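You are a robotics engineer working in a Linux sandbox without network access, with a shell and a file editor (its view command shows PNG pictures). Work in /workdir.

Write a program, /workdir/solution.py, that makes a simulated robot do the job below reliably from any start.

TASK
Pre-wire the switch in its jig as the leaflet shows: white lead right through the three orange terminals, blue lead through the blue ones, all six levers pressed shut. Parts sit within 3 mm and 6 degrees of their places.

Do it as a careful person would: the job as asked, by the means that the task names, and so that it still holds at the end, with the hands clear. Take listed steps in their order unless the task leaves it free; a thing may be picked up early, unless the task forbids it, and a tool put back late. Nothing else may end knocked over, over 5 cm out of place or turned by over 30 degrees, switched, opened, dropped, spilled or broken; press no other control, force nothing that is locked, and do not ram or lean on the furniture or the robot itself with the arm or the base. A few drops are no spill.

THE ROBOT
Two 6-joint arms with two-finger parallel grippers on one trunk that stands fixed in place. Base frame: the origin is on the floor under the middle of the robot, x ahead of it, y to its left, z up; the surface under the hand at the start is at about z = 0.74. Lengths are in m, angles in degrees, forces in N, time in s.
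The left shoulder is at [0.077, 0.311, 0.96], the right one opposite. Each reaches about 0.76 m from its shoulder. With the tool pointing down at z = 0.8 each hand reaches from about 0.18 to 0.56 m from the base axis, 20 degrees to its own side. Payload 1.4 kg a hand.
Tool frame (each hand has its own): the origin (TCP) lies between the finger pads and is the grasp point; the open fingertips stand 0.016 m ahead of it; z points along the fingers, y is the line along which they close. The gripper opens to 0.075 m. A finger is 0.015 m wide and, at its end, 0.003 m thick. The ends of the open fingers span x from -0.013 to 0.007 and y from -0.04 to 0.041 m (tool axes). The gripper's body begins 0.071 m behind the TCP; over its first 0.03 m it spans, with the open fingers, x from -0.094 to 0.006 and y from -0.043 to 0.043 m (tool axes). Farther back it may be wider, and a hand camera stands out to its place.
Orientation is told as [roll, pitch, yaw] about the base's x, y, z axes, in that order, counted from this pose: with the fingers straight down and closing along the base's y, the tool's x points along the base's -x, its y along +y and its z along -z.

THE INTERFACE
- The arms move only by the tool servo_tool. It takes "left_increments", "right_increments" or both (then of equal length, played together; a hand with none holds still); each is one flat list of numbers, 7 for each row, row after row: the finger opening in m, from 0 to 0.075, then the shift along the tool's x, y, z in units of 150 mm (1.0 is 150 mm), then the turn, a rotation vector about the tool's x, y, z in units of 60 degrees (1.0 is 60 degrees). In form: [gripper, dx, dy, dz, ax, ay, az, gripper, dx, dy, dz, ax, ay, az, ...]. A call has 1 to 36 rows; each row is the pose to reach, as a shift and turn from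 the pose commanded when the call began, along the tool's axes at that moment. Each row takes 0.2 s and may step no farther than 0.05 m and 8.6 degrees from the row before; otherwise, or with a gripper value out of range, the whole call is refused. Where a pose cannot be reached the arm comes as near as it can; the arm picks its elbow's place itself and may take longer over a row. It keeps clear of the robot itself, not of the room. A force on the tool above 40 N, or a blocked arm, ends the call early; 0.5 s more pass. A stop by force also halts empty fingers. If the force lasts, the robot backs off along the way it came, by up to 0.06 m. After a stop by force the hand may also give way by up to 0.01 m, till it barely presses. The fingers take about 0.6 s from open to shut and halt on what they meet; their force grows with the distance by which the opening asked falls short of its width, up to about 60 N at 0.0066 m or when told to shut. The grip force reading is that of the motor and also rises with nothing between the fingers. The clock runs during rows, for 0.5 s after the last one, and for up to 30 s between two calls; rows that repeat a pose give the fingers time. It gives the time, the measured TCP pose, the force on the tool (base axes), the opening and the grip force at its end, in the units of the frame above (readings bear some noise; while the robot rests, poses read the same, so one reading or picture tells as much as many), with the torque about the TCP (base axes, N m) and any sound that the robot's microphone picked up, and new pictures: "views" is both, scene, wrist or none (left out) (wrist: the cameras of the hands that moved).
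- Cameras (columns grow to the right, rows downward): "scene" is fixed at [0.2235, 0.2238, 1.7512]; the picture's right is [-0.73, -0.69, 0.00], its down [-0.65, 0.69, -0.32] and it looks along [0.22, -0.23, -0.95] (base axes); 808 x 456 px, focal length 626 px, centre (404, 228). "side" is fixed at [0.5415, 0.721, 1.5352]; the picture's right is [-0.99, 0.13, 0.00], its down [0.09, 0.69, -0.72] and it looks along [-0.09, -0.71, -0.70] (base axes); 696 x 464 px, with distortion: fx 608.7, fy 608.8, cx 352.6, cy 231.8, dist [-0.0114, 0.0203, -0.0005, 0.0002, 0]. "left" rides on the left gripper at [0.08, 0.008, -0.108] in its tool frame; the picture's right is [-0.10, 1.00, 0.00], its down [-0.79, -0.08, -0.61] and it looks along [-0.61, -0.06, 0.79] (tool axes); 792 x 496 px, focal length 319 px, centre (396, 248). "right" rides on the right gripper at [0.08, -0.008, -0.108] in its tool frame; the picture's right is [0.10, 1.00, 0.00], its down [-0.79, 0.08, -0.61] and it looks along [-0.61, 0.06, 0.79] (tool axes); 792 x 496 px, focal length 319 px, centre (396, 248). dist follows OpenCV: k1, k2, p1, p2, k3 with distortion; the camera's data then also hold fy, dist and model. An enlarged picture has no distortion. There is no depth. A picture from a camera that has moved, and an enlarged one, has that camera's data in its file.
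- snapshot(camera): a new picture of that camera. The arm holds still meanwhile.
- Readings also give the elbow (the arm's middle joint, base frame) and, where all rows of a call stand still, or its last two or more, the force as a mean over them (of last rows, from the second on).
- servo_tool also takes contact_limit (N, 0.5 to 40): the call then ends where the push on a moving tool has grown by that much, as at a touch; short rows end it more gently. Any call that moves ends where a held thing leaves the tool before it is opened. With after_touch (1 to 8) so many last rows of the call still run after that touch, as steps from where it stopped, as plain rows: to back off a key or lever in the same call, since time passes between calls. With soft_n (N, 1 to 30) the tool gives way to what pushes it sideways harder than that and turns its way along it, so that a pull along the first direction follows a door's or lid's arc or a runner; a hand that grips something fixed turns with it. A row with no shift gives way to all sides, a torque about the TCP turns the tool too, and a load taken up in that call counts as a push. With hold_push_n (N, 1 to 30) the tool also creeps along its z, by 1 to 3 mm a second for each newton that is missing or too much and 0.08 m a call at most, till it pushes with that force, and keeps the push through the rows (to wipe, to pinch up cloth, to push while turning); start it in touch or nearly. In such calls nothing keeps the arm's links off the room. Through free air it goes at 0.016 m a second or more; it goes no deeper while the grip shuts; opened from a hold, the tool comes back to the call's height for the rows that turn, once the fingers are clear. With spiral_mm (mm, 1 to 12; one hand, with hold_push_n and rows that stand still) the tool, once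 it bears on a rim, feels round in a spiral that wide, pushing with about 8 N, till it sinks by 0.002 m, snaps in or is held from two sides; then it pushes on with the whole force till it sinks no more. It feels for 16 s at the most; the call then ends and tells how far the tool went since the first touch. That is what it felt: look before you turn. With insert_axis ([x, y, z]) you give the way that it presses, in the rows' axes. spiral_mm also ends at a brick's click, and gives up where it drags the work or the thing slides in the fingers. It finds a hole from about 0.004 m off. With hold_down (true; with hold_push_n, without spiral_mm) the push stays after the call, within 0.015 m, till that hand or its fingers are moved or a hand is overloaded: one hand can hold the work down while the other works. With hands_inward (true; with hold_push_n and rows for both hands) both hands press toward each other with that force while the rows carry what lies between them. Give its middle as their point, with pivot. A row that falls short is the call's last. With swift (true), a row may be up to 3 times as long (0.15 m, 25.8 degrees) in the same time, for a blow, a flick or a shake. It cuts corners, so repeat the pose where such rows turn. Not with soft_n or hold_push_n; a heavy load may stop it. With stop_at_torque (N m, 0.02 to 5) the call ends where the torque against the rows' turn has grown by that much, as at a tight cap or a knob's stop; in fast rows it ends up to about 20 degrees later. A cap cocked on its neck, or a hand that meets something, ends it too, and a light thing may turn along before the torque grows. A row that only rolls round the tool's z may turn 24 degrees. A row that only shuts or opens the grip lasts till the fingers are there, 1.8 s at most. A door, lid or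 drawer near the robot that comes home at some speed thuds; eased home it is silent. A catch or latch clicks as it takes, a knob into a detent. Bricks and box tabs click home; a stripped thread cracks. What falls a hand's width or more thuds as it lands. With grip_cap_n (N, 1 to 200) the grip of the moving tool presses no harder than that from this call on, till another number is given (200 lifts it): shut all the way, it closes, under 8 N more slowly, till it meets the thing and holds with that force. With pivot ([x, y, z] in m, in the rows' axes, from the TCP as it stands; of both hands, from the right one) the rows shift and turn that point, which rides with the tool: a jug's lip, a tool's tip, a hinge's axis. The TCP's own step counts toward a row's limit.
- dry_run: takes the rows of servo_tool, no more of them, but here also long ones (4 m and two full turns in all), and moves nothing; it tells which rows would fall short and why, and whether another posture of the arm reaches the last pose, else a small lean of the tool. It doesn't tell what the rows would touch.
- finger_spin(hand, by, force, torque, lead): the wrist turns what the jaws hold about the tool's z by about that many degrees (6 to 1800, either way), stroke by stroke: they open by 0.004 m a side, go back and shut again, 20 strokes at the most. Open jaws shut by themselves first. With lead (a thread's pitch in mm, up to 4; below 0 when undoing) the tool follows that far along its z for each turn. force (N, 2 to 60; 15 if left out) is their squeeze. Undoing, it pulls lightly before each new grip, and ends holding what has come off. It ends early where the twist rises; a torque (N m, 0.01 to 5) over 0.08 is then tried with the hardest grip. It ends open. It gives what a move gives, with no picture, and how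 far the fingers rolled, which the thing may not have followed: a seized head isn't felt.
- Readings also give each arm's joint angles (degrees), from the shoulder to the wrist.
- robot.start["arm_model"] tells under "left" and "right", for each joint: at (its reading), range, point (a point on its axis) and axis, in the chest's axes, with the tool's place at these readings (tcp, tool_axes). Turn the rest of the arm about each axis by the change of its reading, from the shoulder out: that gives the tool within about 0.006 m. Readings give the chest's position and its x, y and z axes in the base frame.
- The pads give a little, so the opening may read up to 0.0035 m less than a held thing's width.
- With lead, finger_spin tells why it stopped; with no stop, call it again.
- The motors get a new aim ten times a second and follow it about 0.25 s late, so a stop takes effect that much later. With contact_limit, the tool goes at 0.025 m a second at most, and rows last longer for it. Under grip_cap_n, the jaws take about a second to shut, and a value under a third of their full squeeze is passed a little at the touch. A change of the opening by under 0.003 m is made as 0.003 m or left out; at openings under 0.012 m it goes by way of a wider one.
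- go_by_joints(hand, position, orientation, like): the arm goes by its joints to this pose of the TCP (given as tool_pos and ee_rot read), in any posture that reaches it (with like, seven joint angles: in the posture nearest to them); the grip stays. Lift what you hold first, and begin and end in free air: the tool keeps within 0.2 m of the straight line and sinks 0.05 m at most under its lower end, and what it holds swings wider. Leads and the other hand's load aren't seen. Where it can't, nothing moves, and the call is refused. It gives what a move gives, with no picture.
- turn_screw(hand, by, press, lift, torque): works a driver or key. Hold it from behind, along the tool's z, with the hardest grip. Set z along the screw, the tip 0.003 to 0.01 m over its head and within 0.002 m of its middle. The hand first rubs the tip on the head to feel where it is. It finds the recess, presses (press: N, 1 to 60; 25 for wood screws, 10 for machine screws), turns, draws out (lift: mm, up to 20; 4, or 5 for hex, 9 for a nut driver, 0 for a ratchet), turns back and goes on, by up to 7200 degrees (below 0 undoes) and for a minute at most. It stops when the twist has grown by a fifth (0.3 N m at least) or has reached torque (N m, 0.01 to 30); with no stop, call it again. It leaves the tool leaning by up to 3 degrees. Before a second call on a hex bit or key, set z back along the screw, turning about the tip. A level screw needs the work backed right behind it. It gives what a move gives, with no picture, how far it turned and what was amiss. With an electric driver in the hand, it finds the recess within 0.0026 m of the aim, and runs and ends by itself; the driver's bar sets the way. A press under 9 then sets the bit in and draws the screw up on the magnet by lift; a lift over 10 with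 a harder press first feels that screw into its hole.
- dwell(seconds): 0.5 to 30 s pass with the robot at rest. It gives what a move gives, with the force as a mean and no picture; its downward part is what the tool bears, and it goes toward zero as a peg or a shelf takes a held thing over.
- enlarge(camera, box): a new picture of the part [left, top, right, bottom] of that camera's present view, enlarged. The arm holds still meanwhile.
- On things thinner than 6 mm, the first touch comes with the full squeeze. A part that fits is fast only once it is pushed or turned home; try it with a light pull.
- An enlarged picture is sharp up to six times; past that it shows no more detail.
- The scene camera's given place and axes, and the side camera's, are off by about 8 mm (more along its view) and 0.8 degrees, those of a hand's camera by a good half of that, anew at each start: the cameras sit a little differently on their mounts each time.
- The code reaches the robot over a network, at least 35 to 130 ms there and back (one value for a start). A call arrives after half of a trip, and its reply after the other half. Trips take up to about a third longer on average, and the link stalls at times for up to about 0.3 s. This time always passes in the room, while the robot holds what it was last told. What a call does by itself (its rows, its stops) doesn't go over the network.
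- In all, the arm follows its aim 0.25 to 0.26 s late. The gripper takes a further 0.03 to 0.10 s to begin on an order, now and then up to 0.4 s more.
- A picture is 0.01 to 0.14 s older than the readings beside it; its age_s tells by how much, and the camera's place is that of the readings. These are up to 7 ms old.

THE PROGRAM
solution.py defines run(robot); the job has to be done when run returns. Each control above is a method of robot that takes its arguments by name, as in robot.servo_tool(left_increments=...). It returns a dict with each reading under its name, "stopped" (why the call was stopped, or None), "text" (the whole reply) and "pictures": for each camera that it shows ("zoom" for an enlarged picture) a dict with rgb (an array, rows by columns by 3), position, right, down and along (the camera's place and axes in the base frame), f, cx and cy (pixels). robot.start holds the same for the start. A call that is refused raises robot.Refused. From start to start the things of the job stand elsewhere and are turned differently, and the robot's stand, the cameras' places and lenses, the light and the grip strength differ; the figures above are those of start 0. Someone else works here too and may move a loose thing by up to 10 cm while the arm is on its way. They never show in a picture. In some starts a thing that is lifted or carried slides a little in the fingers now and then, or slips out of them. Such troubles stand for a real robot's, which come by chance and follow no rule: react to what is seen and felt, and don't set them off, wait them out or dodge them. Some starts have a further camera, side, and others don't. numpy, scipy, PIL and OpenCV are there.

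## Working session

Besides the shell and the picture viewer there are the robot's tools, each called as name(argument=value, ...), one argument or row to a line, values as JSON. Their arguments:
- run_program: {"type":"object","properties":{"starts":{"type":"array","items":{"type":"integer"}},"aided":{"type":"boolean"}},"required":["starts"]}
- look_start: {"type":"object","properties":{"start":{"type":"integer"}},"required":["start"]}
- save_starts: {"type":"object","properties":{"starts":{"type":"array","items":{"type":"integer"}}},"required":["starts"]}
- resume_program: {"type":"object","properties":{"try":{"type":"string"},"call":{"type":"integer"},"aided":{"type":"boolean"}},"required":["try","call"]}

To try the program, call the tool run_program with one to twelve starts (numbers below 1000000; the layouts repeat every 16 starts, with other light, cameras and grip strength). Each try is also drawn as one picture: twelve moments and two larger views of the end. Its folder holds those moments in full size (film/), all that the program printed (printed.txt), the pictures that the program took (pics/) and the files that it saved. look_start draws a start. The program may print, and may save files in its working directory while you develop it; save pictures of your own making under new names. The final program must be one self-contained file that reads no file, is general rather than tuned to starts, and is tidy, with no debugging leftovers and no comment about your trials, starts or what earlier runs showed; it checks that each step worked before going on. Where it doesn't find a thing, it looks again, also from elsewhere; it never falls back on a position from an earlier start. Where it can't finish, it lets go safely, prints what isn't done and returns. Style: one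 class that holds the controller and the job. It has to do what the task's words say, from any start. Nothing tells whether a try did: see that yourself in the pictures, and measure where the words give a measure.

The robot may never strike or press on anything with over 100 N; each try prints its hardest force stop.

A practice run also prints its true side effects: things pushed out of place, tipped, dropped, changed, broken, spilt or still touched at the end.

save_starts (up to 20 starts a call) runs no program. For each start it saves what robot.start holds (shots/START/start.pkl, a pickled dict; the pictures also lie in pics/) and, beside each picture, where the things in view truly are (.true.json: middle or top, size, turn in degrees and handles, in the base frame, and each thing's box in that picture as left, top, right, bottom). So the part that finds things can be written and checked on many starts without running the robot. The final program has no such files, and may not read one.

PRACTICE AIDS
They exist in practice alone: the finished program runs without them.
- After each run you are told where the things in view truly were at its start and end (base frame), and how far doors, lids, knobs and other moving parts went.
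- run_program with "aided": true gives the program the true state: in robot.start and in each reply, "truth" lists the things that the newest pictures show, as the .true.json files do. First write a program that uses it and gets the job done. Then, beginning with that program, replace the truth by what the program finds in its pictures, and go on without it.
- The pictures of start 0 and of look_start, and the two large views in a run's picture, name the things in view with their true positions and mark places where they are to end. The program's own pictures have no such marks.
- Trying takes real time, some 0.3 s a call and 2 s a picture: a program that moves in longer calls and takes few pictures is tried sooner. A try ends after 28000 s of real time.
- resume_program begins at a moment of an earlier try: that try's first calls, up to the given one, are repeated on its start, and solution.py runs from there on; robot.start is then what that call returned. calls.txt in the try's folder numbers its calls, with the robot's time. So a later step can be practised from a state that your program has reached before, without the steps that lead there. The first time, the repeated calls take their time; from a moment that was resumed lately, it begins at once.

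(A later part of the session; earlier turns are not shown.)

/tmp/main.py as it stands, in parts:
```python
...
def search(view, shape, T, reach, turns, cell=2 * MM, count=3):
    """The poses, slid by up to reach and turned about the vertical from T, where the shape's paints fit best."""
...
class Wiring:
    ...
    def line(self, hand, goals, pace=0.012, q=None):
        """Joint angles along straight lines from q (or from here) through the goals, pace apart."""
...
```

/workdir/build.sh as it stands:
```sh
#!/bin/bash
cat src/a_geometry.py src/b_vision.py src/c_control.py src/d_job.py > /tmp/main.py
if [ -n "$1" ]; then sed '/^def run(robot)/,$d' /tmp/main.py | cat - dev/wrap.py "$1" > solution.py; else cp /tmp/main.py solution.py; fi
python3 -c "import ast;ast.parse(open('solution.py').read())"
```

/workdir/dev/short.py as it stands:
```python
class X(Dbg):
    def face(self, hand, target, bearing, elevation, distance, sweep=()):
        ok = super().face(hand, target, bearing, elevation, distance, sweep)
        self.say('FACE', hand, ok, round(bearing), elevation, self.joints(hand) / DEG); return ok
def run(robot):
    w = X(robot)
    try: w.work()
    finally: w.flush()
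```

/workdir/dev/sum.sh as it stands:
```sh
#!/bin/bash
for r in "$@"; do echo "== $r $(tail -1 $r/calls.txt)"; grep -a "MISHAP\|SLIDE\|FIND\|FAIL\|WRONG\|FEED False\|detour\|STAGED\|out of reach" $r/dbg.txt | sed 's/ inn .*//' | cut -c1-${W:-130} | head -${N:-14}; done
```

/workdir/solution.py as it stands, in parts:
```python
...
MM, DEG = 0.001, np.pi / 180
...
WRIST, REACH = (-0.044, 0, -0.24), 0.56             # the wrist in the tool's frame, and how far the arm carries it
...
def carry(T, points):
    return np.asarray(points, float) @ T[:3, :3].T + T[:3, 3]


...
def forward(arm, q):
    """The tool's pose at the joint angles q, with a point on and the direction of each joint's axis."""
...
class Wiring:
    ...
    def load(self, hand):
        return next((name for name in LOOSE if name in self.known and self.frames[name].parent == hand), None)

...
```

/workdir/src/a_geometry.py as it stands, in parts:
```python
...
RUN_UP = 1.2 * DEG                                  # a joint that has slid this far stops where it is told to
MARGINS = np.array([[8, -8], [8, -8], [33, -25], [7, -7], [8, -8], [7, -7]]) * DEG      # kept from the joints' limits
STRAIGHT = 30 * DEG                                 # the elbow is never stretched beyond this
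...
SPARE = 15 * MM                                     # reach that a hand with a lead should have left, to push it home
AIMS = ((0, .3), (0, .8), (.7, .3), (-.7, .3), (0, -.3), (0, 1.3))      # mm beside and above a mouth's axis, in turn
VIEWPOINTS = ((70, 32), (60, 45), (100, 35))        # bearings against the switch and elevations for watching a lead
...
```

```bash
cd /workdir && cat > dev/bore.py <<'E'
import re,glob,numpy as np
ins=[];catch=[];first=[]
for f in sorted(glob.glob('runs/0[4-7]*/dbg.txt')):
    L=open(f,errors='ignore').read().split('\n'); name=None; tips=[]
    for l in L:
        m=re.search(r"STEP thread \('(\w+)",l)
        if m: name=m.group(1); tips=[]
        m=re.search(r"TIP \[([^\]]*)\]",l)
        if m:
            t=np.array(m.group(1).split(),float)
            if tips and -5<tips[-1][0]<0 and t[0]>-0.5 and t[0]<20 and np.hypot(*tips[-1][1:])<2.2 and (t[0]>0.5 or np.hypot(*t[1:])>3):
                first.append((f[5:17],name,*tips[-1],*t))
            tips.append(t)
            if 8<t[0]<56: ins.append((name=='white',*t))
ins=np.array(ins)
for w in (1,0):
    for lo,hi in ((8,20),(20,40),(40,50),(50,57)):
        s=ins[(ins[:,0]==w)&(ins[:,1]>lo)&(ins[:,1]<=hi)]
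        print('white' if w else 'blue',lo,hi,len(s),'y',np.percentile(s[:,2],(2,10,50,90,98)).round(2),'z',np.percentile(s[:,3],(2,10,50,90,98)).round(2))
import matplotlib; matplotlib.use('Agg')
E
python3 - <<'E'
exec(open('/workdir/dev/bore.py').read().replace("import matplotlib; matplotlib.use('Agg')",""))
import cv2
im=np.full((700,1400,3),255,np.uint8)
for k,name in enumerate(('white','blue')):
    o=np.array([350+700*k,400])
    for g in range(-3,4):
        cv2.line(im,(int(o[0]+g*100),0),(int(o[0]+g*100),700),(220,220,220) if g else (0,0,0),1); cv2.line(im,(700*k+20,int(o[1]+g*100)),(700*k+680,int(o[1]+g*100)),(220,220,220) if g else (0,0,0),1)
    for r in first:
        if r[1]!=name: continue
        a=o+np.array([r[3],-r[4]])*100; b=o+np.array([r[6],-r[7]])*100; ok=r[5]>7
        col=(0,160,0) if ok else (0,0,255)
        cv2.line(im,tuple(a.astype(int)),tuple(b.astype(int)),col,1,cv2.LINE_AA); cv2.circle(im,tuple(b.astype(int)),5,col,-1); cv2.circle(im,tuple(a.astype(int)),3,col,1)
cv2.imwrite('/tmp/bore.png',im)
print(len(first), sum(r[5]<=7 for r in first))
E
```

```text
white 8 20 62 y [-1.09 -0.87 -0.1   0.43  0.62] z [-0.26 -0.02  0.55  1.25  1.59]
white 20 40 58 y [-1.08 -0.6   0.    0.73  1.01] z [-0.35 -0.11  0.55  1.2   2.41]
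white 40 50 77 y [-0.77 -0.47  0.05  1.09  1.77] z [-0.42 -0.03  0.71  1.35  1.93]
white 50 57 63 y [-0.68 -0.22  0.41  1.41  1.65] z [-1.09 -0.68 -0.07  1.14  1.69]
blue 8 20 56 y [-0.83 -0.65 -0.09  0.64  0.95] z [-0.28  0.    0.54  1.25  1.43]
blue 20 40 57 y [-1.13 -0.84  0.09  0.87  1.21] z [-0.35  0.08  0.62  1.2   1.44]
blue 40 50 54 y [-1.2  -0.91 -0.08  0.68  0.84] z [-0.04  0.33  0.94  1.4   1.83]
blue 50 57 54 y [-0.81 -0.52  0.54  1.47  1.86] z [-0.87 -0.52  0.06  0.72  1.57]
129 12
```

View /tmp/bore.png

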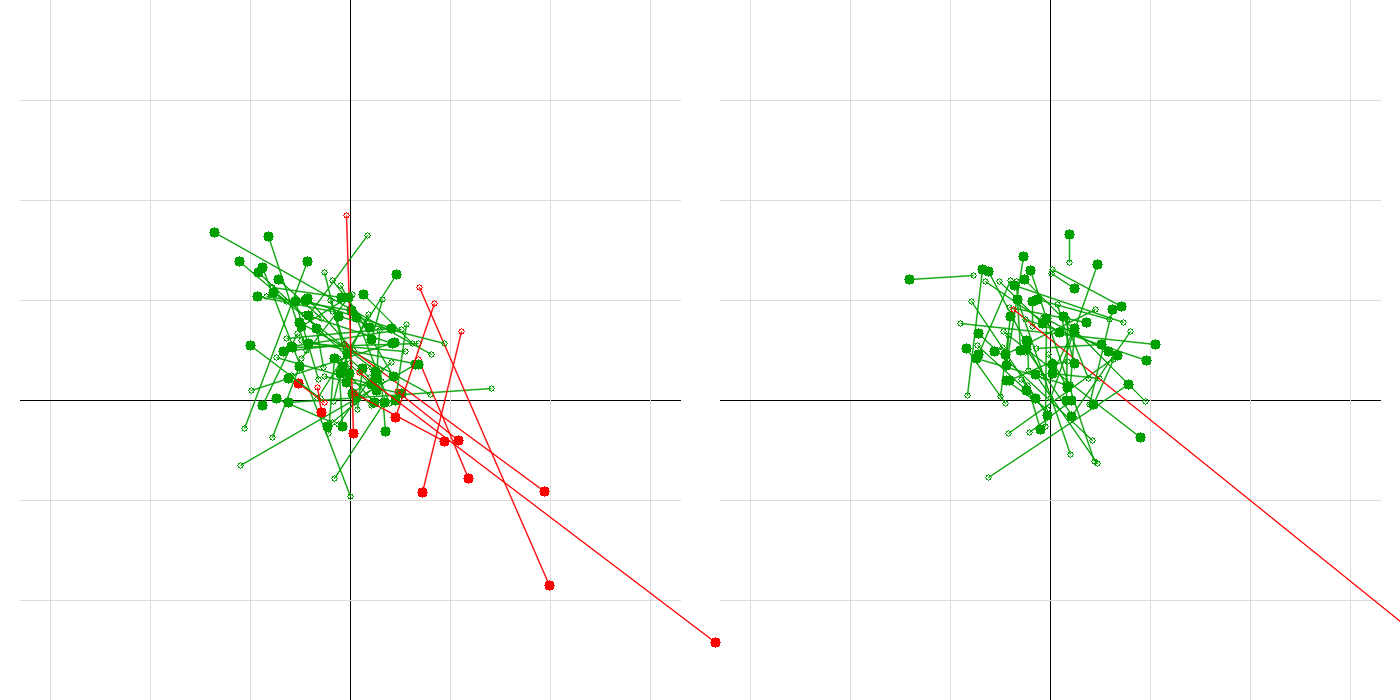

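```bash
cd /workdir && ./build.sh && python3 - <<'E'
import pickle, numpy as np, types, glob, re
import solution as S
from solution import *
np.set_printoptions(precision=3, suppress=True, linewidth=200)
st=pickle.load(open(sorted(glob.glob('shots/*/start.pkl'))[0],'rb'))
w=Wiring(types.SimpleNamespace(start=st))
arm=w.arms['left']; print(np.array(st['arm_model']['left']['range']))
qs=[('bad',[43.93,-39.71,141.74,48.28,112.07,19.47]),('bad',[47.61,-39.47,142.47,48.81,114.21,23.45]),('bad',[33.88,-36.9,142.81,40.99,106.1,10.9]),('bad',[34,-37,145,35,103,12])]
for f in sorted(glob.glob('runs/0[4-7]*/dbg.txt')):
    for l in open(f,errors='ignore'):
        m=re.search(r'FACE left True \S+ \S+ \[([^\]]*)\]',l)
        if m:
            q=list(map(float,m.group(1).split()))
            if q[1]<-15: qs.append((f[5:17],q))
for tag,q in qs:
    T,p,a=forward(arm,np.array(q)*DEG)
    print(tag,q,'elbow',p[2]-arm.points[0],'wrist',p[3]-arm.points[0], carry(T,WRIST)-arm.points[0], 'r %.3f'%np.hypot(*(p[3]-arm.points[0])[:2]), 'dist %.3f'%norm(carry(T,WRIST)-arm.points[0]))
print(arm.points)
E
```

```text
[[-148.  173.]
 [ -88.  118.]
 [   0.    0.]
 [   2.  175.]
 [ -88.   88.]
 [   2.  178.]
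 [-118.  118.]]
bad [43.93, -39.71, 141.74, 48.28, 112.07, 19.47] elbow [-0.107  0.103  0.244] wrist [ 0.075 -0.072  0.252] [ 0.057 -0.094  0.247] r 0.103 dist 0.270
bad [47.61, -39.47, 142.47, 48.81, 114.21, 23.45] elbow [-0.1    0.109  0.245] wrist [ 0.07  -0.077  0.248] [ 0.05  -0.1    0.242] r 0.104 dist 0.267
bad [33.88, -36.9, 142.81, 40.99, 106.1, 10.9] elbow [-0.115  0.077  0.252] wrist [ 0.094 -0.063  0.243] [ 0.084 -0.081  0.24 ] r 0.114 dist 0.267
bad [34, -37, 145, 35, 103, 12] elbow [-0.115  0.078  0.252] wrist [ 0.093 -0.063  0.233] [ 0.085 -0.077  0.231] r 0.113 dist 0.258
064_start520 [39.97, -37.77, 149.8, 24.26, 103.26, 14.49] elbow [-0.109  0.091  0.25 ] wrist [ 0.083 -0.069  0.213] [ 0.073 -0.083  0.212] r 0.108 dist 0.239
064_start520 [46.42, -42.68, 151.06, 29.49, 107.79, 19.7] elbow [-0.11   0.115  0.235] wrist [ 0.064 -0.067  0.215] [ 0.049 -0.084  0.212] r 0.092 dist 0.233
064_start521 [49.67, -32.46, 128.87, 52.08, 105.68, 25.11] elbow [-0.079  0.093  0.264] wrist [ 0.083 -0.098  0.296] [ 0.069 -0.112  0.293] r 0.128 dist 0.322
064_start521 [54.91, -35.03, 129.51, 55.43, 108.51, 29.84] elbow [-0.076  0.108  0.257] wrist [ 0.068 -0.096  0.298] [ 0.05  -0.111  0.294] r 0.117 dist 0.318
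069_start312 [36.62, -27.77, 147.6, 16.69, 101.85, 12.42] elbow [-0.083  0.061  0.275] wrist [ 0.112 -0.083  0.205] [ 0.104 -0.096  0.203] r 0.139 dist 0.248
069_start312 [37.52, -27.87, 147.37, 17.15, 102.57, 13.67] elbow [-0.082  0.063  0.274] wrist [ 0.111 -0.085  0.206] [ 0.102 -0.098  0.204] r 0.139 dist 0.249
069_start312 [36.51, -28.94, 148.1, 17.02, 101.27, 11.93] elbow [-0.087  0.064  0.272] wrist [ 0.109 -0.081  0.205] [ 0.101 -0.093  0.204] r 0.135 dist 0.246
069_start312 [69.41, -18.7, 135.08, 40.3, 128.52, 56.65] elbow [-0.023  0.06   0.291] wrist [ 0.064 -0.17   0.236] [ 0.023 -0.192  0.221] r 0.182 dist 0.294
069_start520 [68.35, -17.94, 137.06, 36.43, 128.02, 54.65] elbow [-0.023  0.057  0.292] wrist [ 0.067 -0.169  0.225] [ 0.028 -0.192  0.211] r 0.182 dist 0.286
069_start521 [49.51, -32.45, 128.9, 52.1, 105.83, 24.97] elbow [-0.079  0.092  0.264] wrist [ 0.083 -0.098  0.296] [ 0.069 -0.112  0.293] r 0.129 dist 0.321
069_start521 [54.32, -35.33, 130.27, 54.57, 107.89, 29.24] elbow [-0.077  0.108  0.256] wrist [ 0.068 -0.095  0.295] [ 0.051 -0.11   0.292] r 0.117 dist 0.316
069_start536 [38.09, -29.6, 148.46, 17.82, 102.39, 13.42] elbow [-0.087  0.068  0.27 ] wrist [ 0.105 -0.082  0.205] [ 0.096 -0.095  0.203] r 0.133 dist 0.244
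069_start537 [46.36, -26.65, 132.22, 42.45, 103.97, 22.26] elbow [-0.068  0.071  0.277] wrist [ 0.106 -0.111  0.269] [ 0.094 -0.124  0.267] r 0.154 dist 0.309
069_start537 [51.47, -29.76, 133.5, 45.47, 106.98, 26.73] elbow [-0.069  0.087  0.27 ] wrist [ 0.088 -0.11   0.27 ] [ 0.072 -0.125  0.267] r 0.141 dist 0.304
070_start312 [36.66, -27.79, 147.59, 16.52, 101.65, 12.24] elbow [-0.083  0.061  0.274] wrist [ 0.112 -0.083  0.205] [ 0.104 -0.096  0.203] r 0.139 dist 0.248
070_start521 [55.76, -35.57, 130.34, 55.2, 109.28, 30.54] elbow [-0.075  0.11   0.256] wrist [ 0.065 -0.096  0.295] [ 0.046 -0.111  0.291] r 0.116 dist 0.315
070_start537 [51.96, -30.01, 133.58, 45.57, 107.06, 26.93] elbow [-0.069  0.088  0.27 ] wrist [ 0.086 -0.11   0.27 ] [ 0.071 -0.125  0.267] r 0.140 dist 0.304
070_start552 [37.9, -29.91, 147.74, 18.86, 102.27, 13.17] elbow [-0.088  0.069  0.27 ] wrist [ 0.105 -0.082  0.208] [ 0.097 -0.095  0.207] r 0.133 dist 0.247
[[0.06  0.3   0.919]
 [0.077 0.311 0.96 ]
 [0.1   0.325 1.223]
 [0.314 0.458 1.233]
 [0.347 0.479 1.159]
 [0.314 0.458 1.124]]
```

```bash
cd /workdir && python3 - <<'E'
p='src/a_geometry.py'; s=open(p).read()
s=s.replace("MARGINS = np.array([[8, -8], [8, -8], [33, -25], [7, -7], [8, -8], [7, -7]]) * DEG      # kept from the joints' limits",
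"# Kept from the joints' limits; the shoulder's and the elbow's also keep the arm from folding against the trunk.\nMARGINS = np.array([[8, -8], [55, -8], [33, -25], [7, -7], [8, -8], [7, -7]]) * DEG")
s=s.replace("AIMS = ((0, .3), (0, .8), (.7, .3), (-.7, .3), (0, -.3), (0, 1.3))      # mm beside and above a mouth's axis, in turn",
"AIMS = ((0, .6), (0, 1.1), (-.7, .6), (.7, .6), (0, .1), (0, 1.6))      # mm beside and above a lead's place, in turn")
open(p,'w').write(s)
E
./build.sh dev/short.py; grep -n "MARGINS =\|AIMS =" solution.py
```

```text
53:MARGINS = np.array([[8, -8], [55, -8], [33, -25], [7, -7], [8, -8], [7, -7]]) * DEG
63:AIMS = ((0, .6), (0, 1.1), (-.7, .6), (.7, .6), (0, .1), (0, 1.6))      # mm beside and above a lead's place, in turn
```

run_program(
  starts=[312,552,521,537,520,344],
  aided=true,
)

```text
start 312: the program ran to its end; ended at 402 s after 246 calls; force stops 0; side effects: none; picture: runs/071_start312/film.png
truly, at the start (base frame, m): lever-terminal switch middle [0.496, 0.293, 0.754], turned 73.0 degrees; white bridge lead middle [0.502, -0.09, 0.765], turned -90.0 degrees; blue bridge lead middle [0.458, -0.09, 0.765], turned -90.0 degrees; third orange terminal lever middle [0.482, 0.277, 0.776], turned to 60.0 degrees (shut 0.0, open 60.0); second orange terminal lever middle [0.487, 0.296, 0.776], turned to 60.0 degrees (shut 0.0, open 60.0); third blue terminal lever middle [0.5, 0.272, 0.776], turned to 60.0 degrees (shut 0.0, open 60.0); first orange terminal lever middle [0.493, 0.315, 0.776], turned to 60.0 degrees (shut 0.0, open 60.0); second blue terminal lever middle [0.505, 0.29, 0.776], turned to 60.0 degrees (shut 0.0, open 60.0); first blue terminal lever middle [0.511, 0.309, 0.776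], turned to 60.0 degrees (shut 0.0, open 60.0); cream switch module middle [0.47, 0.38, 0.757], turned -90.0 degrees; white socket module middle [0.47, 0.435, 0.757], turned -90.0 degrees; white pigtail middle [0.562, 0.418, 0.788], turned -90.0 degrees; yellow pigtail middle [0.598, 0.386, 0.788], turned -90.0 degrees; brown pigtail middle [0.562, 0.452, 0.788], turned -90.0 degrees; grey bell push module middle [0.47, 0.49, 0.757], turned -90.0 degrees; black pigtail middle [0.598, 0.418, 0.788], turned -90.0 degrees
truly, at the end (base frame, m): lever-terminal switch middle [0.525, 0.101, 0.772], turned -90.0 degrees; white bridge lead middle [0.536, 0.07, 0.781], turned -91.0 degrees; blue bridge lead middle [0.514, 0.07, 0.781], turned -91.0 degrees; white socket module middle [0.47, 0.435, 0.757], turned -90.0 degrees; grey bell push module middle [0.47, 0.49, 0.757], turned -90.0 degrees; cream switch module middle [0.47, 0.38, 0.757], turned -90.0 degrees; brown pigtail middle [0.562, 0.452, 0.788], turned -90.0 degrees; red pigtail middle [0.561, 0.484, 0.788], turned -90.0 degrees; white pigtail middle [0.562, 0.418, 0.788], turned -90.0 degrees; green pigtail middle [0.597, 0.45, 0.788], turned -90.0 degrees; blue pigtail middle [0.597, 0.483, 0.788], turned -90.0 degrees; black pigtail middle [0.598, 0.418, 0.788], turned -90.0 degrees; yellow pigtail middle [0.598, 0.386, 0.788], turned -90.0 degrees
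truly, parts that move: third orange terminal lever turns from 0 (shut) to 60 (open) degrees: 60 at the start, 0 to 60 on the way, 0 at the end; second orange terminal lever turns from 0 (shut) to 60 (open) degrees: 60 at the start, 0 to 60 on the way, -0 at the end; third blue terminal lever turns from 0 (shut) to 60 (open) degrees: 60 at the start, 0 to 60 on the way, 0 at the end; first orange terminal lever turns from 0 (shut) to 60 (open) degrees: 60 at the start, 0 to 60 on the way, -0 at the end; second blue terminal lever turns from 0 (shut) to 60 (open) degrees: 60 at the start, 0 to 60 on the way, 0 at the end; first blue terminal lever turns from 0 (shut) to 60 (open) degrees: 60 at the start, 0 to 60 on the way, 0 at the end

start 552: the program ran to its end; ended at 395 s after 245 calls; force stops 0; side effects: none; picture: runs/071_start552/film.png
truly, at the start (base frame, m): lever-terminal switch middle [0.496, 0.293, 0.754], turned 73.0 degrees; white bridge lead middle [0.502, -0.09, 0.765], turned -90.0 degrees; blue bridge lead middle [0.458, -0.09, 0.765], turned -90.0 degrees; grey bell push module middle [0.47, 0.49, 0.757], turned -90.0 degrees; white socket module middle [0.47, 0.435, 0.757], turned -90.0 degrees; cream switch module middle [0.47, 0.38, 0.757], turned -90.0 degrees; first orange terminal lever middle [0.493, 0.315, 0.776], turned to 60.0 degrees (shut 0.0, open 60.0); second orange terminal lever middle [0.487, 0.296, 0.776], turned to 60.0 degrees (shut 0.0, open 60.0); red pigtail middle [0.561, 0.484, 0.788], turned -90.0 degrees; brown pigtail middle [0.561, 0.453, 0.788], turned -90.0 degrees; third orange terminal lever middle [0.481, 0.277, 0.776], turned to 60.0 degrees (shut 0.0, open 60.0); white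 pigtail middle [0.562, 0.418, 0.788], turned -90.0 degrees; first blue terminal lever middle [0.511, 0.309, 0.776], turned to 60.0 degrees (shut 0.0, open 60.0); second blue terminal lever middle [0.505, 0.291, 0.776], turned to 60.0 degrees (shut 0.0, open 60.0); third blue terminal lever middle [0.499, 0.272, 0.776], turned to 60.0 degrees (shut 0.0, open 60.0); blue pigtail middle [0.597, 0.484, 0.788], turned -90.0 degrees
truly, at the end (base frame, m): lever-terminal switch middle [0.525, 0.1, 0.772], turned -90.0 degrees; white bridge lead middle [0.536, 0.07, 0.781], turned -91.0 degrees; blue bridge lead middle [0.514, 0.07, 0.781], turned -91.0 degrees; white socket module middle [0.47, 0.435, 0.757], turned -90.0 degrees; grey bell push module middle [0.47, 0.49, 0.757], turned -90.0 degrees; cream switch module middle [0.47, 0.38, 0.757], turned -90.0 degrees; brown pigtail middle [0.561, 0.453, 0.788], turned -90.0 degrees; red pigtail middle [0.561, 0.484, 0.788], turned -90.0 degrees; white pigtail middle [0.562, 0.418, 0.788], turned -90.0 degrees; green pigtail middle [0.597, 0.45, 0.788], turned -90.0 degrees; blue pigtail middle [0.597, 0.484, 0.788], turned -90.0 degrees; black pigtail middle [0.598, 0.418, 0.788], turned -90.0 degrees; yellow pigtail middle [0.598, 0.386, 0.788], turned -90.0 degrees
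truly, parts that move: first orange terminal lever turns from 0 (shut) to 60 (open) degrees: 60 at the start, 0 to 60 on the way, -0 at the end; second orange terminal lever turns from 0 (shut) to 60 (open) degrees: 60 at the start, 0 to 60 on the way, -0 at the end; third orange terminal lever turns from 0 (shut) to 60 (open) degrees: 60 at the start, 0 to 60 on the way, 0 at the end; first blue terminal lever turns from 0 (shut) to 60 (open) degrees: 60 at the start, 0 to 60 on the way, 0 at the end; second blue terminal lever turns from 0 (shut) to 60 (open) degrees: 60 at the start, 0 to 60 on the way, 0 at the end; third blue terminal lever turns from 0 (shut) to 60 (open) degrees: 60 at the start, 0 to 60 on the way, 0 at the end

start 521: the program ran to its end; ended at 192 s after 121 calls; force stops 0; side effects: none; picture: runs/071_start521/film.png
truly, at the start (base frame, m): lever-terminal switch middle [0.502, 0.3, 0.754], turned 178.0 degrees; white bridge lead middle [0.452, -0.09, 0.765], turned -90.0 degrees; blue bridge lead middle [0.408, -0.09, 0.765], turned -90.0 degrees; grey bell push module middle [0.42, 0.49, 0.757], turned -90.0 degrees; white socket module middle [0.42, 0.435, 0.757], turned -90.0 degrees; cream switch module middle [0.42, 0.38, 0.757], turned -90.0 degrees; red pigtail middle [0.511, 0.484, 0.788], turned -90.0 degrees; brown pigtail middle [0.512, 0.452, 0.788], turned -90.0 degrees; white pigtail middle [0.512, 0.418, 0.788], turned -90.0 degrees; first blue terminal lever middle [0.482, 0.31, 0.776], turned to 60.0 degrees (shut 0.0, open 60.0); blue pigtail middle [0.547, 0.483, 0.788], turned -90.0 degrees; green pigtail middle [0.547, 0.45, 0.788], turned -90.0 degrees; first orange terminal lever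 middle [0.482, 0.291, 0.776], turned to 60.0 degrees (shut 0.0, open 60.0); black pigtail middle [0.548, 0.418, 0.788], turned -90.0 degrees; second blue terminal lever middle [0.502, 0.309, 0.776], turned to 60.0 degrees (shut 0.0, open 60.0); yellow pigtail middle [0.548, 0.386, 0.788], turned -90.0 degrees
truly, at the end (base frame, m): lever-terminal switch middle [0.476, 0.101, 0.772], turned -90.0 degrees; white bridge lead middle [0.487, 0.07, 0.78], turned -90.0 degrees; blue bridge lead middle [0.408, -0.09, 0.765], turned -90.0 degrees; third blue terminal lever middle [0.466, 0.12, 0.794], turned to 60.0 degrees (shut 0.0, open 60.0); second blue terminal lever middle [0.466, 0.101, 0.794], turned to 60.0 degrees (shut 0.0, open 60.0); first blue terminal lever middle [0.466, 0.081, 0.794], turned to 60.0 degrees (shut 0.0, open 60.0); third orange terminal lever middle [0.485, 0.12, 0.794], turned to 60.0 degrees (shut 0.0, open 60.0); second orange terminal lever middle [0.485, 0.101, 0.794], turned to 60.0 degrees (shut 0.0, open 60.0); first orange terminal lever middle [0.485, 0.081, 0.794], turned to 60.0 degrees (shut 0.0, open 60.0); cream switch module middle [0.42, 0.38, 0.757], turned -90.0 degrees; white socket module middle [0.42, 0.435, 0.757], turned -90.0 degrees; white pigtail middle [0.512, 0.418, 0.788], turned -90.0 degrees; yellow pigtail middle [0.548, 0.386, 0.788], turned -90.0 degrees; grey bell push module middle [0.42, 0.49, 0.757], turned -90.0 degrees; brown pigtail middle [0.512, 0.452, 0.788], turned -90.0 degrees; black pigtail middle [0.548, 0.418, 0.788], turned -90.0 degrees
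truly, parts that move: first blue terminal lever turns from 0 (shut) to 60 (open) degrees: 60 at the start, 60 to 60 on the way, 60 at the end; first orange terminal lever turns from 0 (shut) to 60 (open) degrees: 60 at the start, 60 to 60 on the way, 60 at the end; second blue terminal lever turns from 0 (shut) to 60 (open) degrees: 60 at the start, 60 to 60 on the way, 60 at the end; second orange terminal lever turns from 0 (shut) to 60 (open) degrees: 60 at the start, 60 to 60 on the way, 60 at the end; third orange terminal lever turns from 0 (shut) to 60 (open) degrees: 60 at the start, 60 to 60 on the way, 60 at the end; third blue terminal lever turns from 0 (shut) to 60 (open) degrees: 60 at the start, 60 to 60 on the way, 60 at the end
Mishap: the switch lies badly in the fingers
Mishap: the left hand fell short
Mishap: the left hand fell short
Mishap: the left hand fell short
Mishap: the left hand fell short
Mishap: the left hand fell short
Mishap: the left hand fell short
Not done: shut the levers on the white lead
Not done: thread the blue lead
Not done: shut the levers on the blue lead

start 537: the program ran to its end; ended at 368 s after 232 calls; force stops 0; side effects: none; picture: runs/071_start537/film.png
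truly, at the start (base frame, m): lever-terminal switch middle [0.501, 0.3, 0.754], turned 178.0 degrees; white bridge lead middle [0.452, -0.09, 0.765], turned -90.0 degrees; blue bridge lead middle [0.408, -0.09, 0.765], turned -90.0 degrees; grey bell push module middle [0.42, 0.49, 0.757], turned -90.0 degrees; white socket module middle [0.42, 0.435, 0.757], turned -90.0 degrees; cream switch module middle [0.42, 0.38, 0.757], turned -90.0 degrees; red pigtail middle [0.511, 0.484, 0.788], turned -90.0 degrees; brown pigtail middle [0.511, 0.452, 0.788], turned -90.0 degrees; white pigtail middle [0.512, 0.418, 0.788], turned -90.0 degrees; first blue terminal lever middle [0.482, 0.31, 0.776], turned to 60.0 degrees (shut 0.0, open 60.0); blue pigtail middle [0.547, 0.484, 0.788], turned -90.0 degrees; green pigtail middle [0.547, 0.45, 0.788], turned -90.0 degrees; first orange terminal lever middle [0.482, 0.291, 0.776], turned to 60.0 degrees (shut 0.0, open 60.0); black pigtail middle [0.548, 0.418, 0.788], turned -90.0 degrees; second blue terminal lever middle [0.502, 0.309, 0.776], turned to 60.0 degrees (shut 0.0, open 60.0); yellow pigtail middle [0.548, 0.386, 0.788], turned -90.0 degrees
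truly, at the end (base frame, m): lever-terminal switch middle [0.475, 0.101, 0.772], turned -90.0 degrees; white bridge lead middle [0.486, 0.07, 0.781], turned -91.0 degrees; blue bridge lead middle [0.465, 0.07, 0.781], turned -90.0 degrees; white socket module middle [0.42, 0.435, 0.757], turned -90.0 degrees; grey bell push module middle [0.42, 0.49, 0.757], turned -90.0 degrees; cream switch module middle [0.42, 0.38, 0.757], turned -90.0 degrees; brown pigtail middle [0.511, 0.452, 0.788], turned -90.0 degrees; white pigtail middle [0.512, 0.418, 0.788], turned -90.0 degrees; red pigtail middle [0.511, 0.484, 0.788], turned -90.0 degrees; green pigtail middle [0.547, 0.45, 0.788], turned -90.0 degrees; blue pigtail middle [0.547, 0.484, 0.788], turned -90.0 degrees; black pigtail middle [0.548, 0.418, 0.788], turned -90.0 degrees; yellow pigtail middle [0.548, 0.386, 0.788], turned -90.0 degrees; third blue terminal lever middle [0.462, 0.12, 0.787], turned to 0.0 degrees (shut 0.0, open 60.0); third orange terminal lever middle [0.489, 0.12, 0.787], turned to 0.0 degrees (shut 0.0, open 60.0); second blue terminal lever middle [0.462, 0.101, 0.787], turned to 0.0 degrees (shut 0.0, open 60.0)
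truly, parts that move: first blue terminal lever turns from 0 (shut) to 60 (open) degrees: 60 at the start, 0 to 60 on the way, 0 at the end; first orange terminal lever turns from 0 (shut) to 60 (open) degrees: 60 at the start, 0 to 60 on the way, -0 at the end; second blue terminal lever turns from 0 (shut) to 60 (open) degrees: 60 at the start, 0 to 60 on the way, 0 at the end; second orange terminal lever turns from 0 (shut) to 60 (open) degrees: 60 at the start, 0 to 60 on the way, -0 at the end; third orange terminal lever turns from 0 (shut) to 60 (open) degrees: 60 at the start, 0 to 60 on the way, 0 at the end; third blue terminal lever turns from 0 (shut) to 60 (open) degrees: 60 at the start, 0 to 60 on the way, 0 at the end

start 520: the program ran to its end; ended at 415 s after 249 calls; force stops 0; side effects: none; picture: runs/071_start520/film.png
truly, at the start (base frame, m): lever-terminal switch middle [0.496, 0.293, 0.754], turned 73.0 degrees; white bridge lead middle [0.502, -0.09, 0.765], turned -90.0 degrees; blue bridge lead middle [0.458, -0.09, 0.765], turned -90.0 degrees; grey bell push module middle [0.47, 0.49, 0.757], turned -90.0 degrees; white socket module middle [0.47, 0.435, 0.757], turned -90.0 degrees; cream switch module middle [0.47, 0.38, 0.757], turned -90.0 degrees; first orange terminal lever middle [0.493, 0.315, 0.776], turned to 60.0 degrees (shut 0.0, open 60.0); second orange terminal lever middle [0.487, 0.296, 0.776], turned to 60.0 degrees (shut 0.0, open 60.0); red pigtail middle [0.561, 0.484, 0.788], turned -90.0 degrees; brown pigtail middle [0.561, 0.453, 0.788], turned -90.0 degrees; third orange terminal lever middle [0.481, 0.277, 0.776], turned to 60.0 degrees (shut 0.0, open 60.0); white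 pigtail middle [0.562, 0.418, 0.788], turned -90.0 degrees; first blue terminal lever middle [0.511, 0.309, 0.776], turned to 60.0 degrees (shut 0.0, open 60.0); second blue terminal lever middle [0.505, 0.291, 0.776], turned to 60.0 degrees (shut 0.0, open 60.0); third blue terminal lever middle [0.499, 0.272, 0.776], turned to 60.0 degrees (shut 0.0, open 60.0); blue pigtail middle [0.597, 0.484, 0.788], turned -90.0 degrees
truly, at the end (base frame, m): lever-terminal switch middle [0.525, 0.1, 0.772], turned -90.0 degrees; white bridge lead middle [0.535, 0.069, 0.781], turned -92.0 degrees; blue bridge lead middle [0.513, 0.07, 0.781], turned -91.0 degrees; white socket module middle [0.47, 0.435, 0.757], turned -90.0 degrees; grey bell push module middle [0.47, 0.49, 0.757], turned -90.0 degrees; cream switch module middle [0.47, 0.38, 0.757], turned -90.0 degrees; brown pigtail middle [0.561, 0.453, 0.788], turned -90.0 degrees; white pigtail middle [0.562, 0.418, 0.788], turned -90.0 degrees; red pigtail middle [0.561, 0.484, 0.788], turned -90.0 degrees; green pigtail middle [0.597, 0.45, 0.788], turned -90.0 degrees; blue pigtail middle [0.597, 0.484, 0.788], turned -90.0 degrees; black pigtail middle [0.598, 0.418, 0.788], turned -90.0 degrees; yellow pigtail middle [0.598, 0.386, 0.788], turned -90.0 degrees
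truly, parts that move: first orange terminal lever turns from 0 (shut) to 60 (open) degrees: 60 at the start, 0 to 60 on the way, -0 at the end; second orange terminal lever turns from 0 (shut) to 60 (open) degrees: 60 at the start, 0 to 60 on the way, -0 at the end; third orange terminal lever turns from 0 (shut) to 60 (open) degrees: 60 at the start, 0 to 60 on the way, 0 at the end; first blue terminal lever turns from 0 (shut) to 60 (open) degrees: 60 at the start, 0 to 60 on the way, 0 at the end; second blue terminal lever turns from 0 (shut) to 60 (open) degrees: 60 at the start, 0 to 60 on the way, 0 at the end; third blue terminal lever turns from 0 (shut) to 60 (open) degrees: 60 at the start, 0 to 60 on the way, 0 at the end

start 344: the program ran to its end; ended at 442 s after 276 calls; force stops 0; side effects: none; picture: runs/071_start344/film.png
truly, at the start (base frame, m): lever-terminal switch middle [0.496, 0.293, 0.754], turned 73.0 degrees; white bridge lead middle [0.502, -0.09, 0.765], turned -90.0 degrees; blue bridge lead middle [0.458, -0.09, 0.765], turned -90.0 degrees; grey bell push module middle [0.47, 0.49, 0.757], turned -90.0 degrees; white socket module middle [0.47, 0.435, 0.757], turned -90.0 degrees; cream switch module middle [0.47, 0.38, 0.757], turned -90.0 degrees; first orange terminal lever middle [0.493, 0.315, 0.776], turned to 60.0 degrees (shut 0.0, open 60.0); second orange terminal lever middle [0.487, 0.296, 0.776], turned to 60.0 degrees (shut 0.0, open 60.0); red pigtail middle [0.561, 0.484, 0.788], turned -90.0 degrees; brown pigtail middle [0.561, 0.453, 0.788], turned -90.0 degrees; third orange terminal lever middle [0.481, 0.277, 0.776], turned to 60.0 degrees (shut 0.0, open 60.0); first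 blue terminal lever middle [0.511, 0.309, 0.776], turned to 60.0 degrees (shut 0.0, open 60.0); white pigtail middle [0.562, 0.418, 0.788], turned -90.0 degrees; second blue terminal lever middle [0.505, 0.291, 0.776], turned to 60.0 degrees (shut 0.0, open 60.0); third blue terminal lever middle [0.499, 0.272, 0.776], turned to 60.0 degrees (shut 0.0, open 60.0); blue pigtail middle [0.597, 0.484, 0.788], turned -90.0 degrees
truly, at the end (base frame, m): lever-terminal switch middle [0.526, 0.101, 0.772], turned -90.0 degrees; white bridge lead middle [0.536, 0.07, 0.781], turned -91.0 degrees; blue bridge lead middle [0.515, 0.07, 0.781], turned -91.0 degrees; white socket module middle [0.47, 0.435, 0.757], turned -90.0 degrees; grey bell push module middle [0.47, 0.49, 0.757], turned -90.0 degrees; cream switch module middle [0.47, 0.38, 0.757], turned -90.0 degrees; brown pigtail middle [0.561, 0.453, 0.788], turned -90.0 degrees; red pigtail middle [0.561, 0.484, 0.788], turned -90.0 degrees; white pigtail middle [0.562, 0.418, 0.788], turned -90.0 degrees; black pigtail middle [0.598, 0.418, 0.788], turned -90.0 degrees; yellow pigtail middle [0.598, 0.386, 0.788], turned -90.0 degrees; third blue terminal lever middle [0.512, 0.12, 0.787], turned to 0.0 degrees (shut 0.0, open 60.0)
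truly, parts that move: first orange terminal lever turns from 0 (shut) to 60 (open) degrees: 60 at the start, 0 to 60 on the way, -0 at the end; second orange terminal lever turns from 0 (shut) to 60 (open) degrees: 60 at the start, 0 to 60 on the way, -0 at the end; third orange terminal lever turns from 0 (shut) to 60 (open) degrees: 60 at the start, 0 to 60 on the way, 0 at the end; first blue terminal lever turns from 0 (shut) to 60 (open) degrees: 60 at the start, 0 to 60 on the way, 0 at the end; second blue terminal lever turns from 0 (shut) to 60 (open) degrees: 60 at the start, 0 to 60 on the way, 0 at the end; third blue terminal lever turns from 0 (shut) to 60 (open) degrees: 60 at the start, 0 to 60 on the way, 0 at the end
Mishap: stopped in row 7 (left hand): the held thing left the tool; the commanded pose is now the measured one
```

```bash
cd /workdir && dev/sum.sh runs/071_*; grep -aE "STEP|FACE|MISHAP|REPLY|FEED" runs/071_start521/dbg.txt | cut -c1-300; tail -32 runs/071_start521/calls.txt | cut -c1-260
```

```text
== runs/071_start312 246 402.3 s snapshot
  42.2 v14 left camera jig FAIL share 0.00 n 0
  42.2 v14 left camera rack FAIL share 0.00 n 0
  44.7 v15 left camera jig FAIL share 0.00 n 0
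  44.7 v15 left camera rack FAIL share 0.00 n 0
 117.9 FEED False (0, 0.6) from [-2.71  0.5   1.57] to [-9.47 -0.59 -2.13]
== runs/071_start344 276 442.0 s snapshot
  39.0 v14 left camera rack FAIL share 0.00 n 0
  41.5 v15 left camera jig FAIL share 0.92 n 12
  41.5 v15 left camera rack FAIL share 0.00 n 0
  53.7 MISHAP stopped in row 7 (left hand): the held thing left the tool; the commanded pose is now the measured one
  61.8 FIND switch [0.48 0.28 0.79]
  66.5 v19 left camera rack FAIL share 0.00 n 0
  76.5 v20 right camera rack FAIL share 0.00 n 0
  88.5 v24 left camera jig FAIL share 1.00 n 17
  88.5 v24 left camera rack FAIL share 0.00 n 0
  90.9 v25 left camera jig FAIL share 0.00 n 0
  90.9 v25 left camera rack FAIL share 0.00 n 0
== runs/071_start520 249 415.0 s snapshot
  41.9 v15 left camera rack FAIL share 0.00 n 0
  44.4 v16 left camera jig FAIL share 0.00 n 0
  44.4 v16 left camera rack FAIL share 0.00 n 0
== runs/071_start521 121 192.3 s go_by_joints
  39.3 v15 left camera rack FAIL share 0.00 n 0
  41.8 v16 left camera rack FAIL share 0.00 n 0
  52.1 MISHAP the switch lies badly in the fingers
  87.1 v26 left camera jig FAIL share 0.76 n 16
 178.2 REPLY ['left hand out of reach, approached as far as the arm can: row 6 (row 6: the arm would meet the other arm; short by 
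 178.2 MISHAP the left hand fell short
 179.2 REPLY ['left hand out of reach, approached as far as the arm can: row 2 (row 2: the arm would meet the other arm; short by 
 179.2 MISHAP the left hand fell short
 180.3 REPLY ['left hand out of reach, approached as far as the arm can: row 2 (row 2: the arm would meet the other arm; short by 
 180.3 MISHAP the left hand fell short
 181.3 REPLY ['left hand out of reach, approached as far as the arm can: row 2 (row 2: the arm would meet the other arm; short by 
 181.3 MISHAP the left hand fell short
 182.4 REPLY ['left hand out of reach, approached as far as the arm can: row 2 (row 2: the arm would meet the other arm; short by 
 182.4 MISHAP the left hand fell short
== runs/071_start537 232 367.5 s snapshot
  36.5 v14 left camera rack FAIL share 0.00 n 0
  38.9 v15 left camera rack FAIL share 0.00 n 0
 115.2 v37 left camera white FAIL share 0.09 n 2
 117.6 v39 left camera white FAIL share 0.00 n 0
== runs/071_start552 245 394.9 s snapshot
  38.7 v14 left camera rack FAIL share 0.00 n 0
  41.1 v15 left camera jig FAIL share 0.92 n 11
  41.1 v15 left camera rack FAIL share 0.00 n 0
   0.0 STEP take_stock 
   7.5 STEP travel ('left', array([[-0.88,  0.44,  0.18,  0.42],
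  18.3 FACE left True -26 55 [27.51 31.58 86.55 50.87 89.65  0.79]
  23.3 STEP travel ('right', array([[-0.67, -0.69,  0.26,  0.4 ],
  28.2 FACE right True 44 55 [44.85 40.24 75.68 43.59 89.97  1.26]
  32.9 STEP seat_switch 
  52.1 MISHAP the switch lies badly in the fingers
  52.1 STEP take_stock 
  77.5 STEP seat_switch 
 117.9 STEP take_stock 
 123.3 STEP thread ('white',)
 144.7 STEP travel ('left', array([[-0.71,  0.09,  0.7 ,  0.19],
 149.7 FACE left True -20 32 [ 79.73 -17.78 132.53  50.35 131.68  69.03]
 170.2 FEED True (0, 0.6) from [-3.02  0.64  0.4 ] to [55.44  0.94 -0.68]
 175.8 STEP take_stock 
 178.2 REPLY ['left hand out of reach, approached as far as the arm can: row 6 (row 6: the arm would meet the other arm; short by 0.03 m and 4.0 degrees)']
 178.2 MISHAP the left hand fell short
 178.2 STEP take_stock 
 179.2 REPLY ['left hand out of reach, approached as far as the arm can: row 2 (row 2: the arm would meet the other arm; short by 0.026 m and 6.0 degrees)']
 179.2 MISHAP the left hand fell short
 179.2 STEP take_stock 
 180.3 REPLY ['left hand out of reach, approached as far as the arm can: row 2 (row 2: the arm would meet the other arm; short by 0.026 m and 5.0 degrees)']
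 180.3 MISHAP the left hand fell short
 180.3 STEP take_stock 
 181.3 REPLY ['left hand out of reach, approached as far as the arm can: row 2 (row 2: the arm would meet the other arm; short by 0.027 m and 5.0 degrees)']
 181.3 MISHAP the left hand fell short
 181.3 STEP clear_hands 
 182.4 REPLY ['left hand out of reach, approached as far as the arm can: row 2 (row 2: the arm would meet the other arm; short by 0.027 m and 5.0 degrees)']
 182.4 MISHAP the left hand fell short
 182.4 STEP fingers ('left', 0.075)
 183.4 STEP park ('left',)
 184.5 REPLY ['left hand out of reach, approached as far as the arm can: row 2 (row 2: the arm would meet the other arm; short by 0.026 m and 5.0 degrees)']
 184.5 MISHAP the left hand fell short
 184.5 STEP fingers ('right', 0.075)
 186.5 STEP park ('right',)
90 154.3 s enlarge
91 154.6 s enlarge
92 156.7 s servo_tool
93 159.2 s servo_tool
94 159.3 s enlarge
95 159.7 s enlarge
96 161.9 s servo_tool
97 162.1 s enlarge
98 162.2 s enlarge
99 164.5 s servo_tool
100 164.6 s enlarge
101 164.8 s enlarge
102 167.3 s servo_tool
103 167.4 s enlarge
104 167.6 s enlarge
105 170.2 s servo_tool
106 170.3 s enlarge
107 170.5 s enlarge
108 172.5 s servo_tool
109 173.7 s servo_tool
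110 175.8 s servo_tool
111 175.9 s enlarge
112 178.2 s servo_tool
113 179.2 s servo_tool
114 180.3 s servo_tool
115 181.3 s servo_tool
116 182.4 s servo_tool
117 183.4 s servo_tool
118 184.5 s servo_tool
119 186.5 s servo_tool
120 191.5 s servo_tool
121 192.3 s go_by_joints
```

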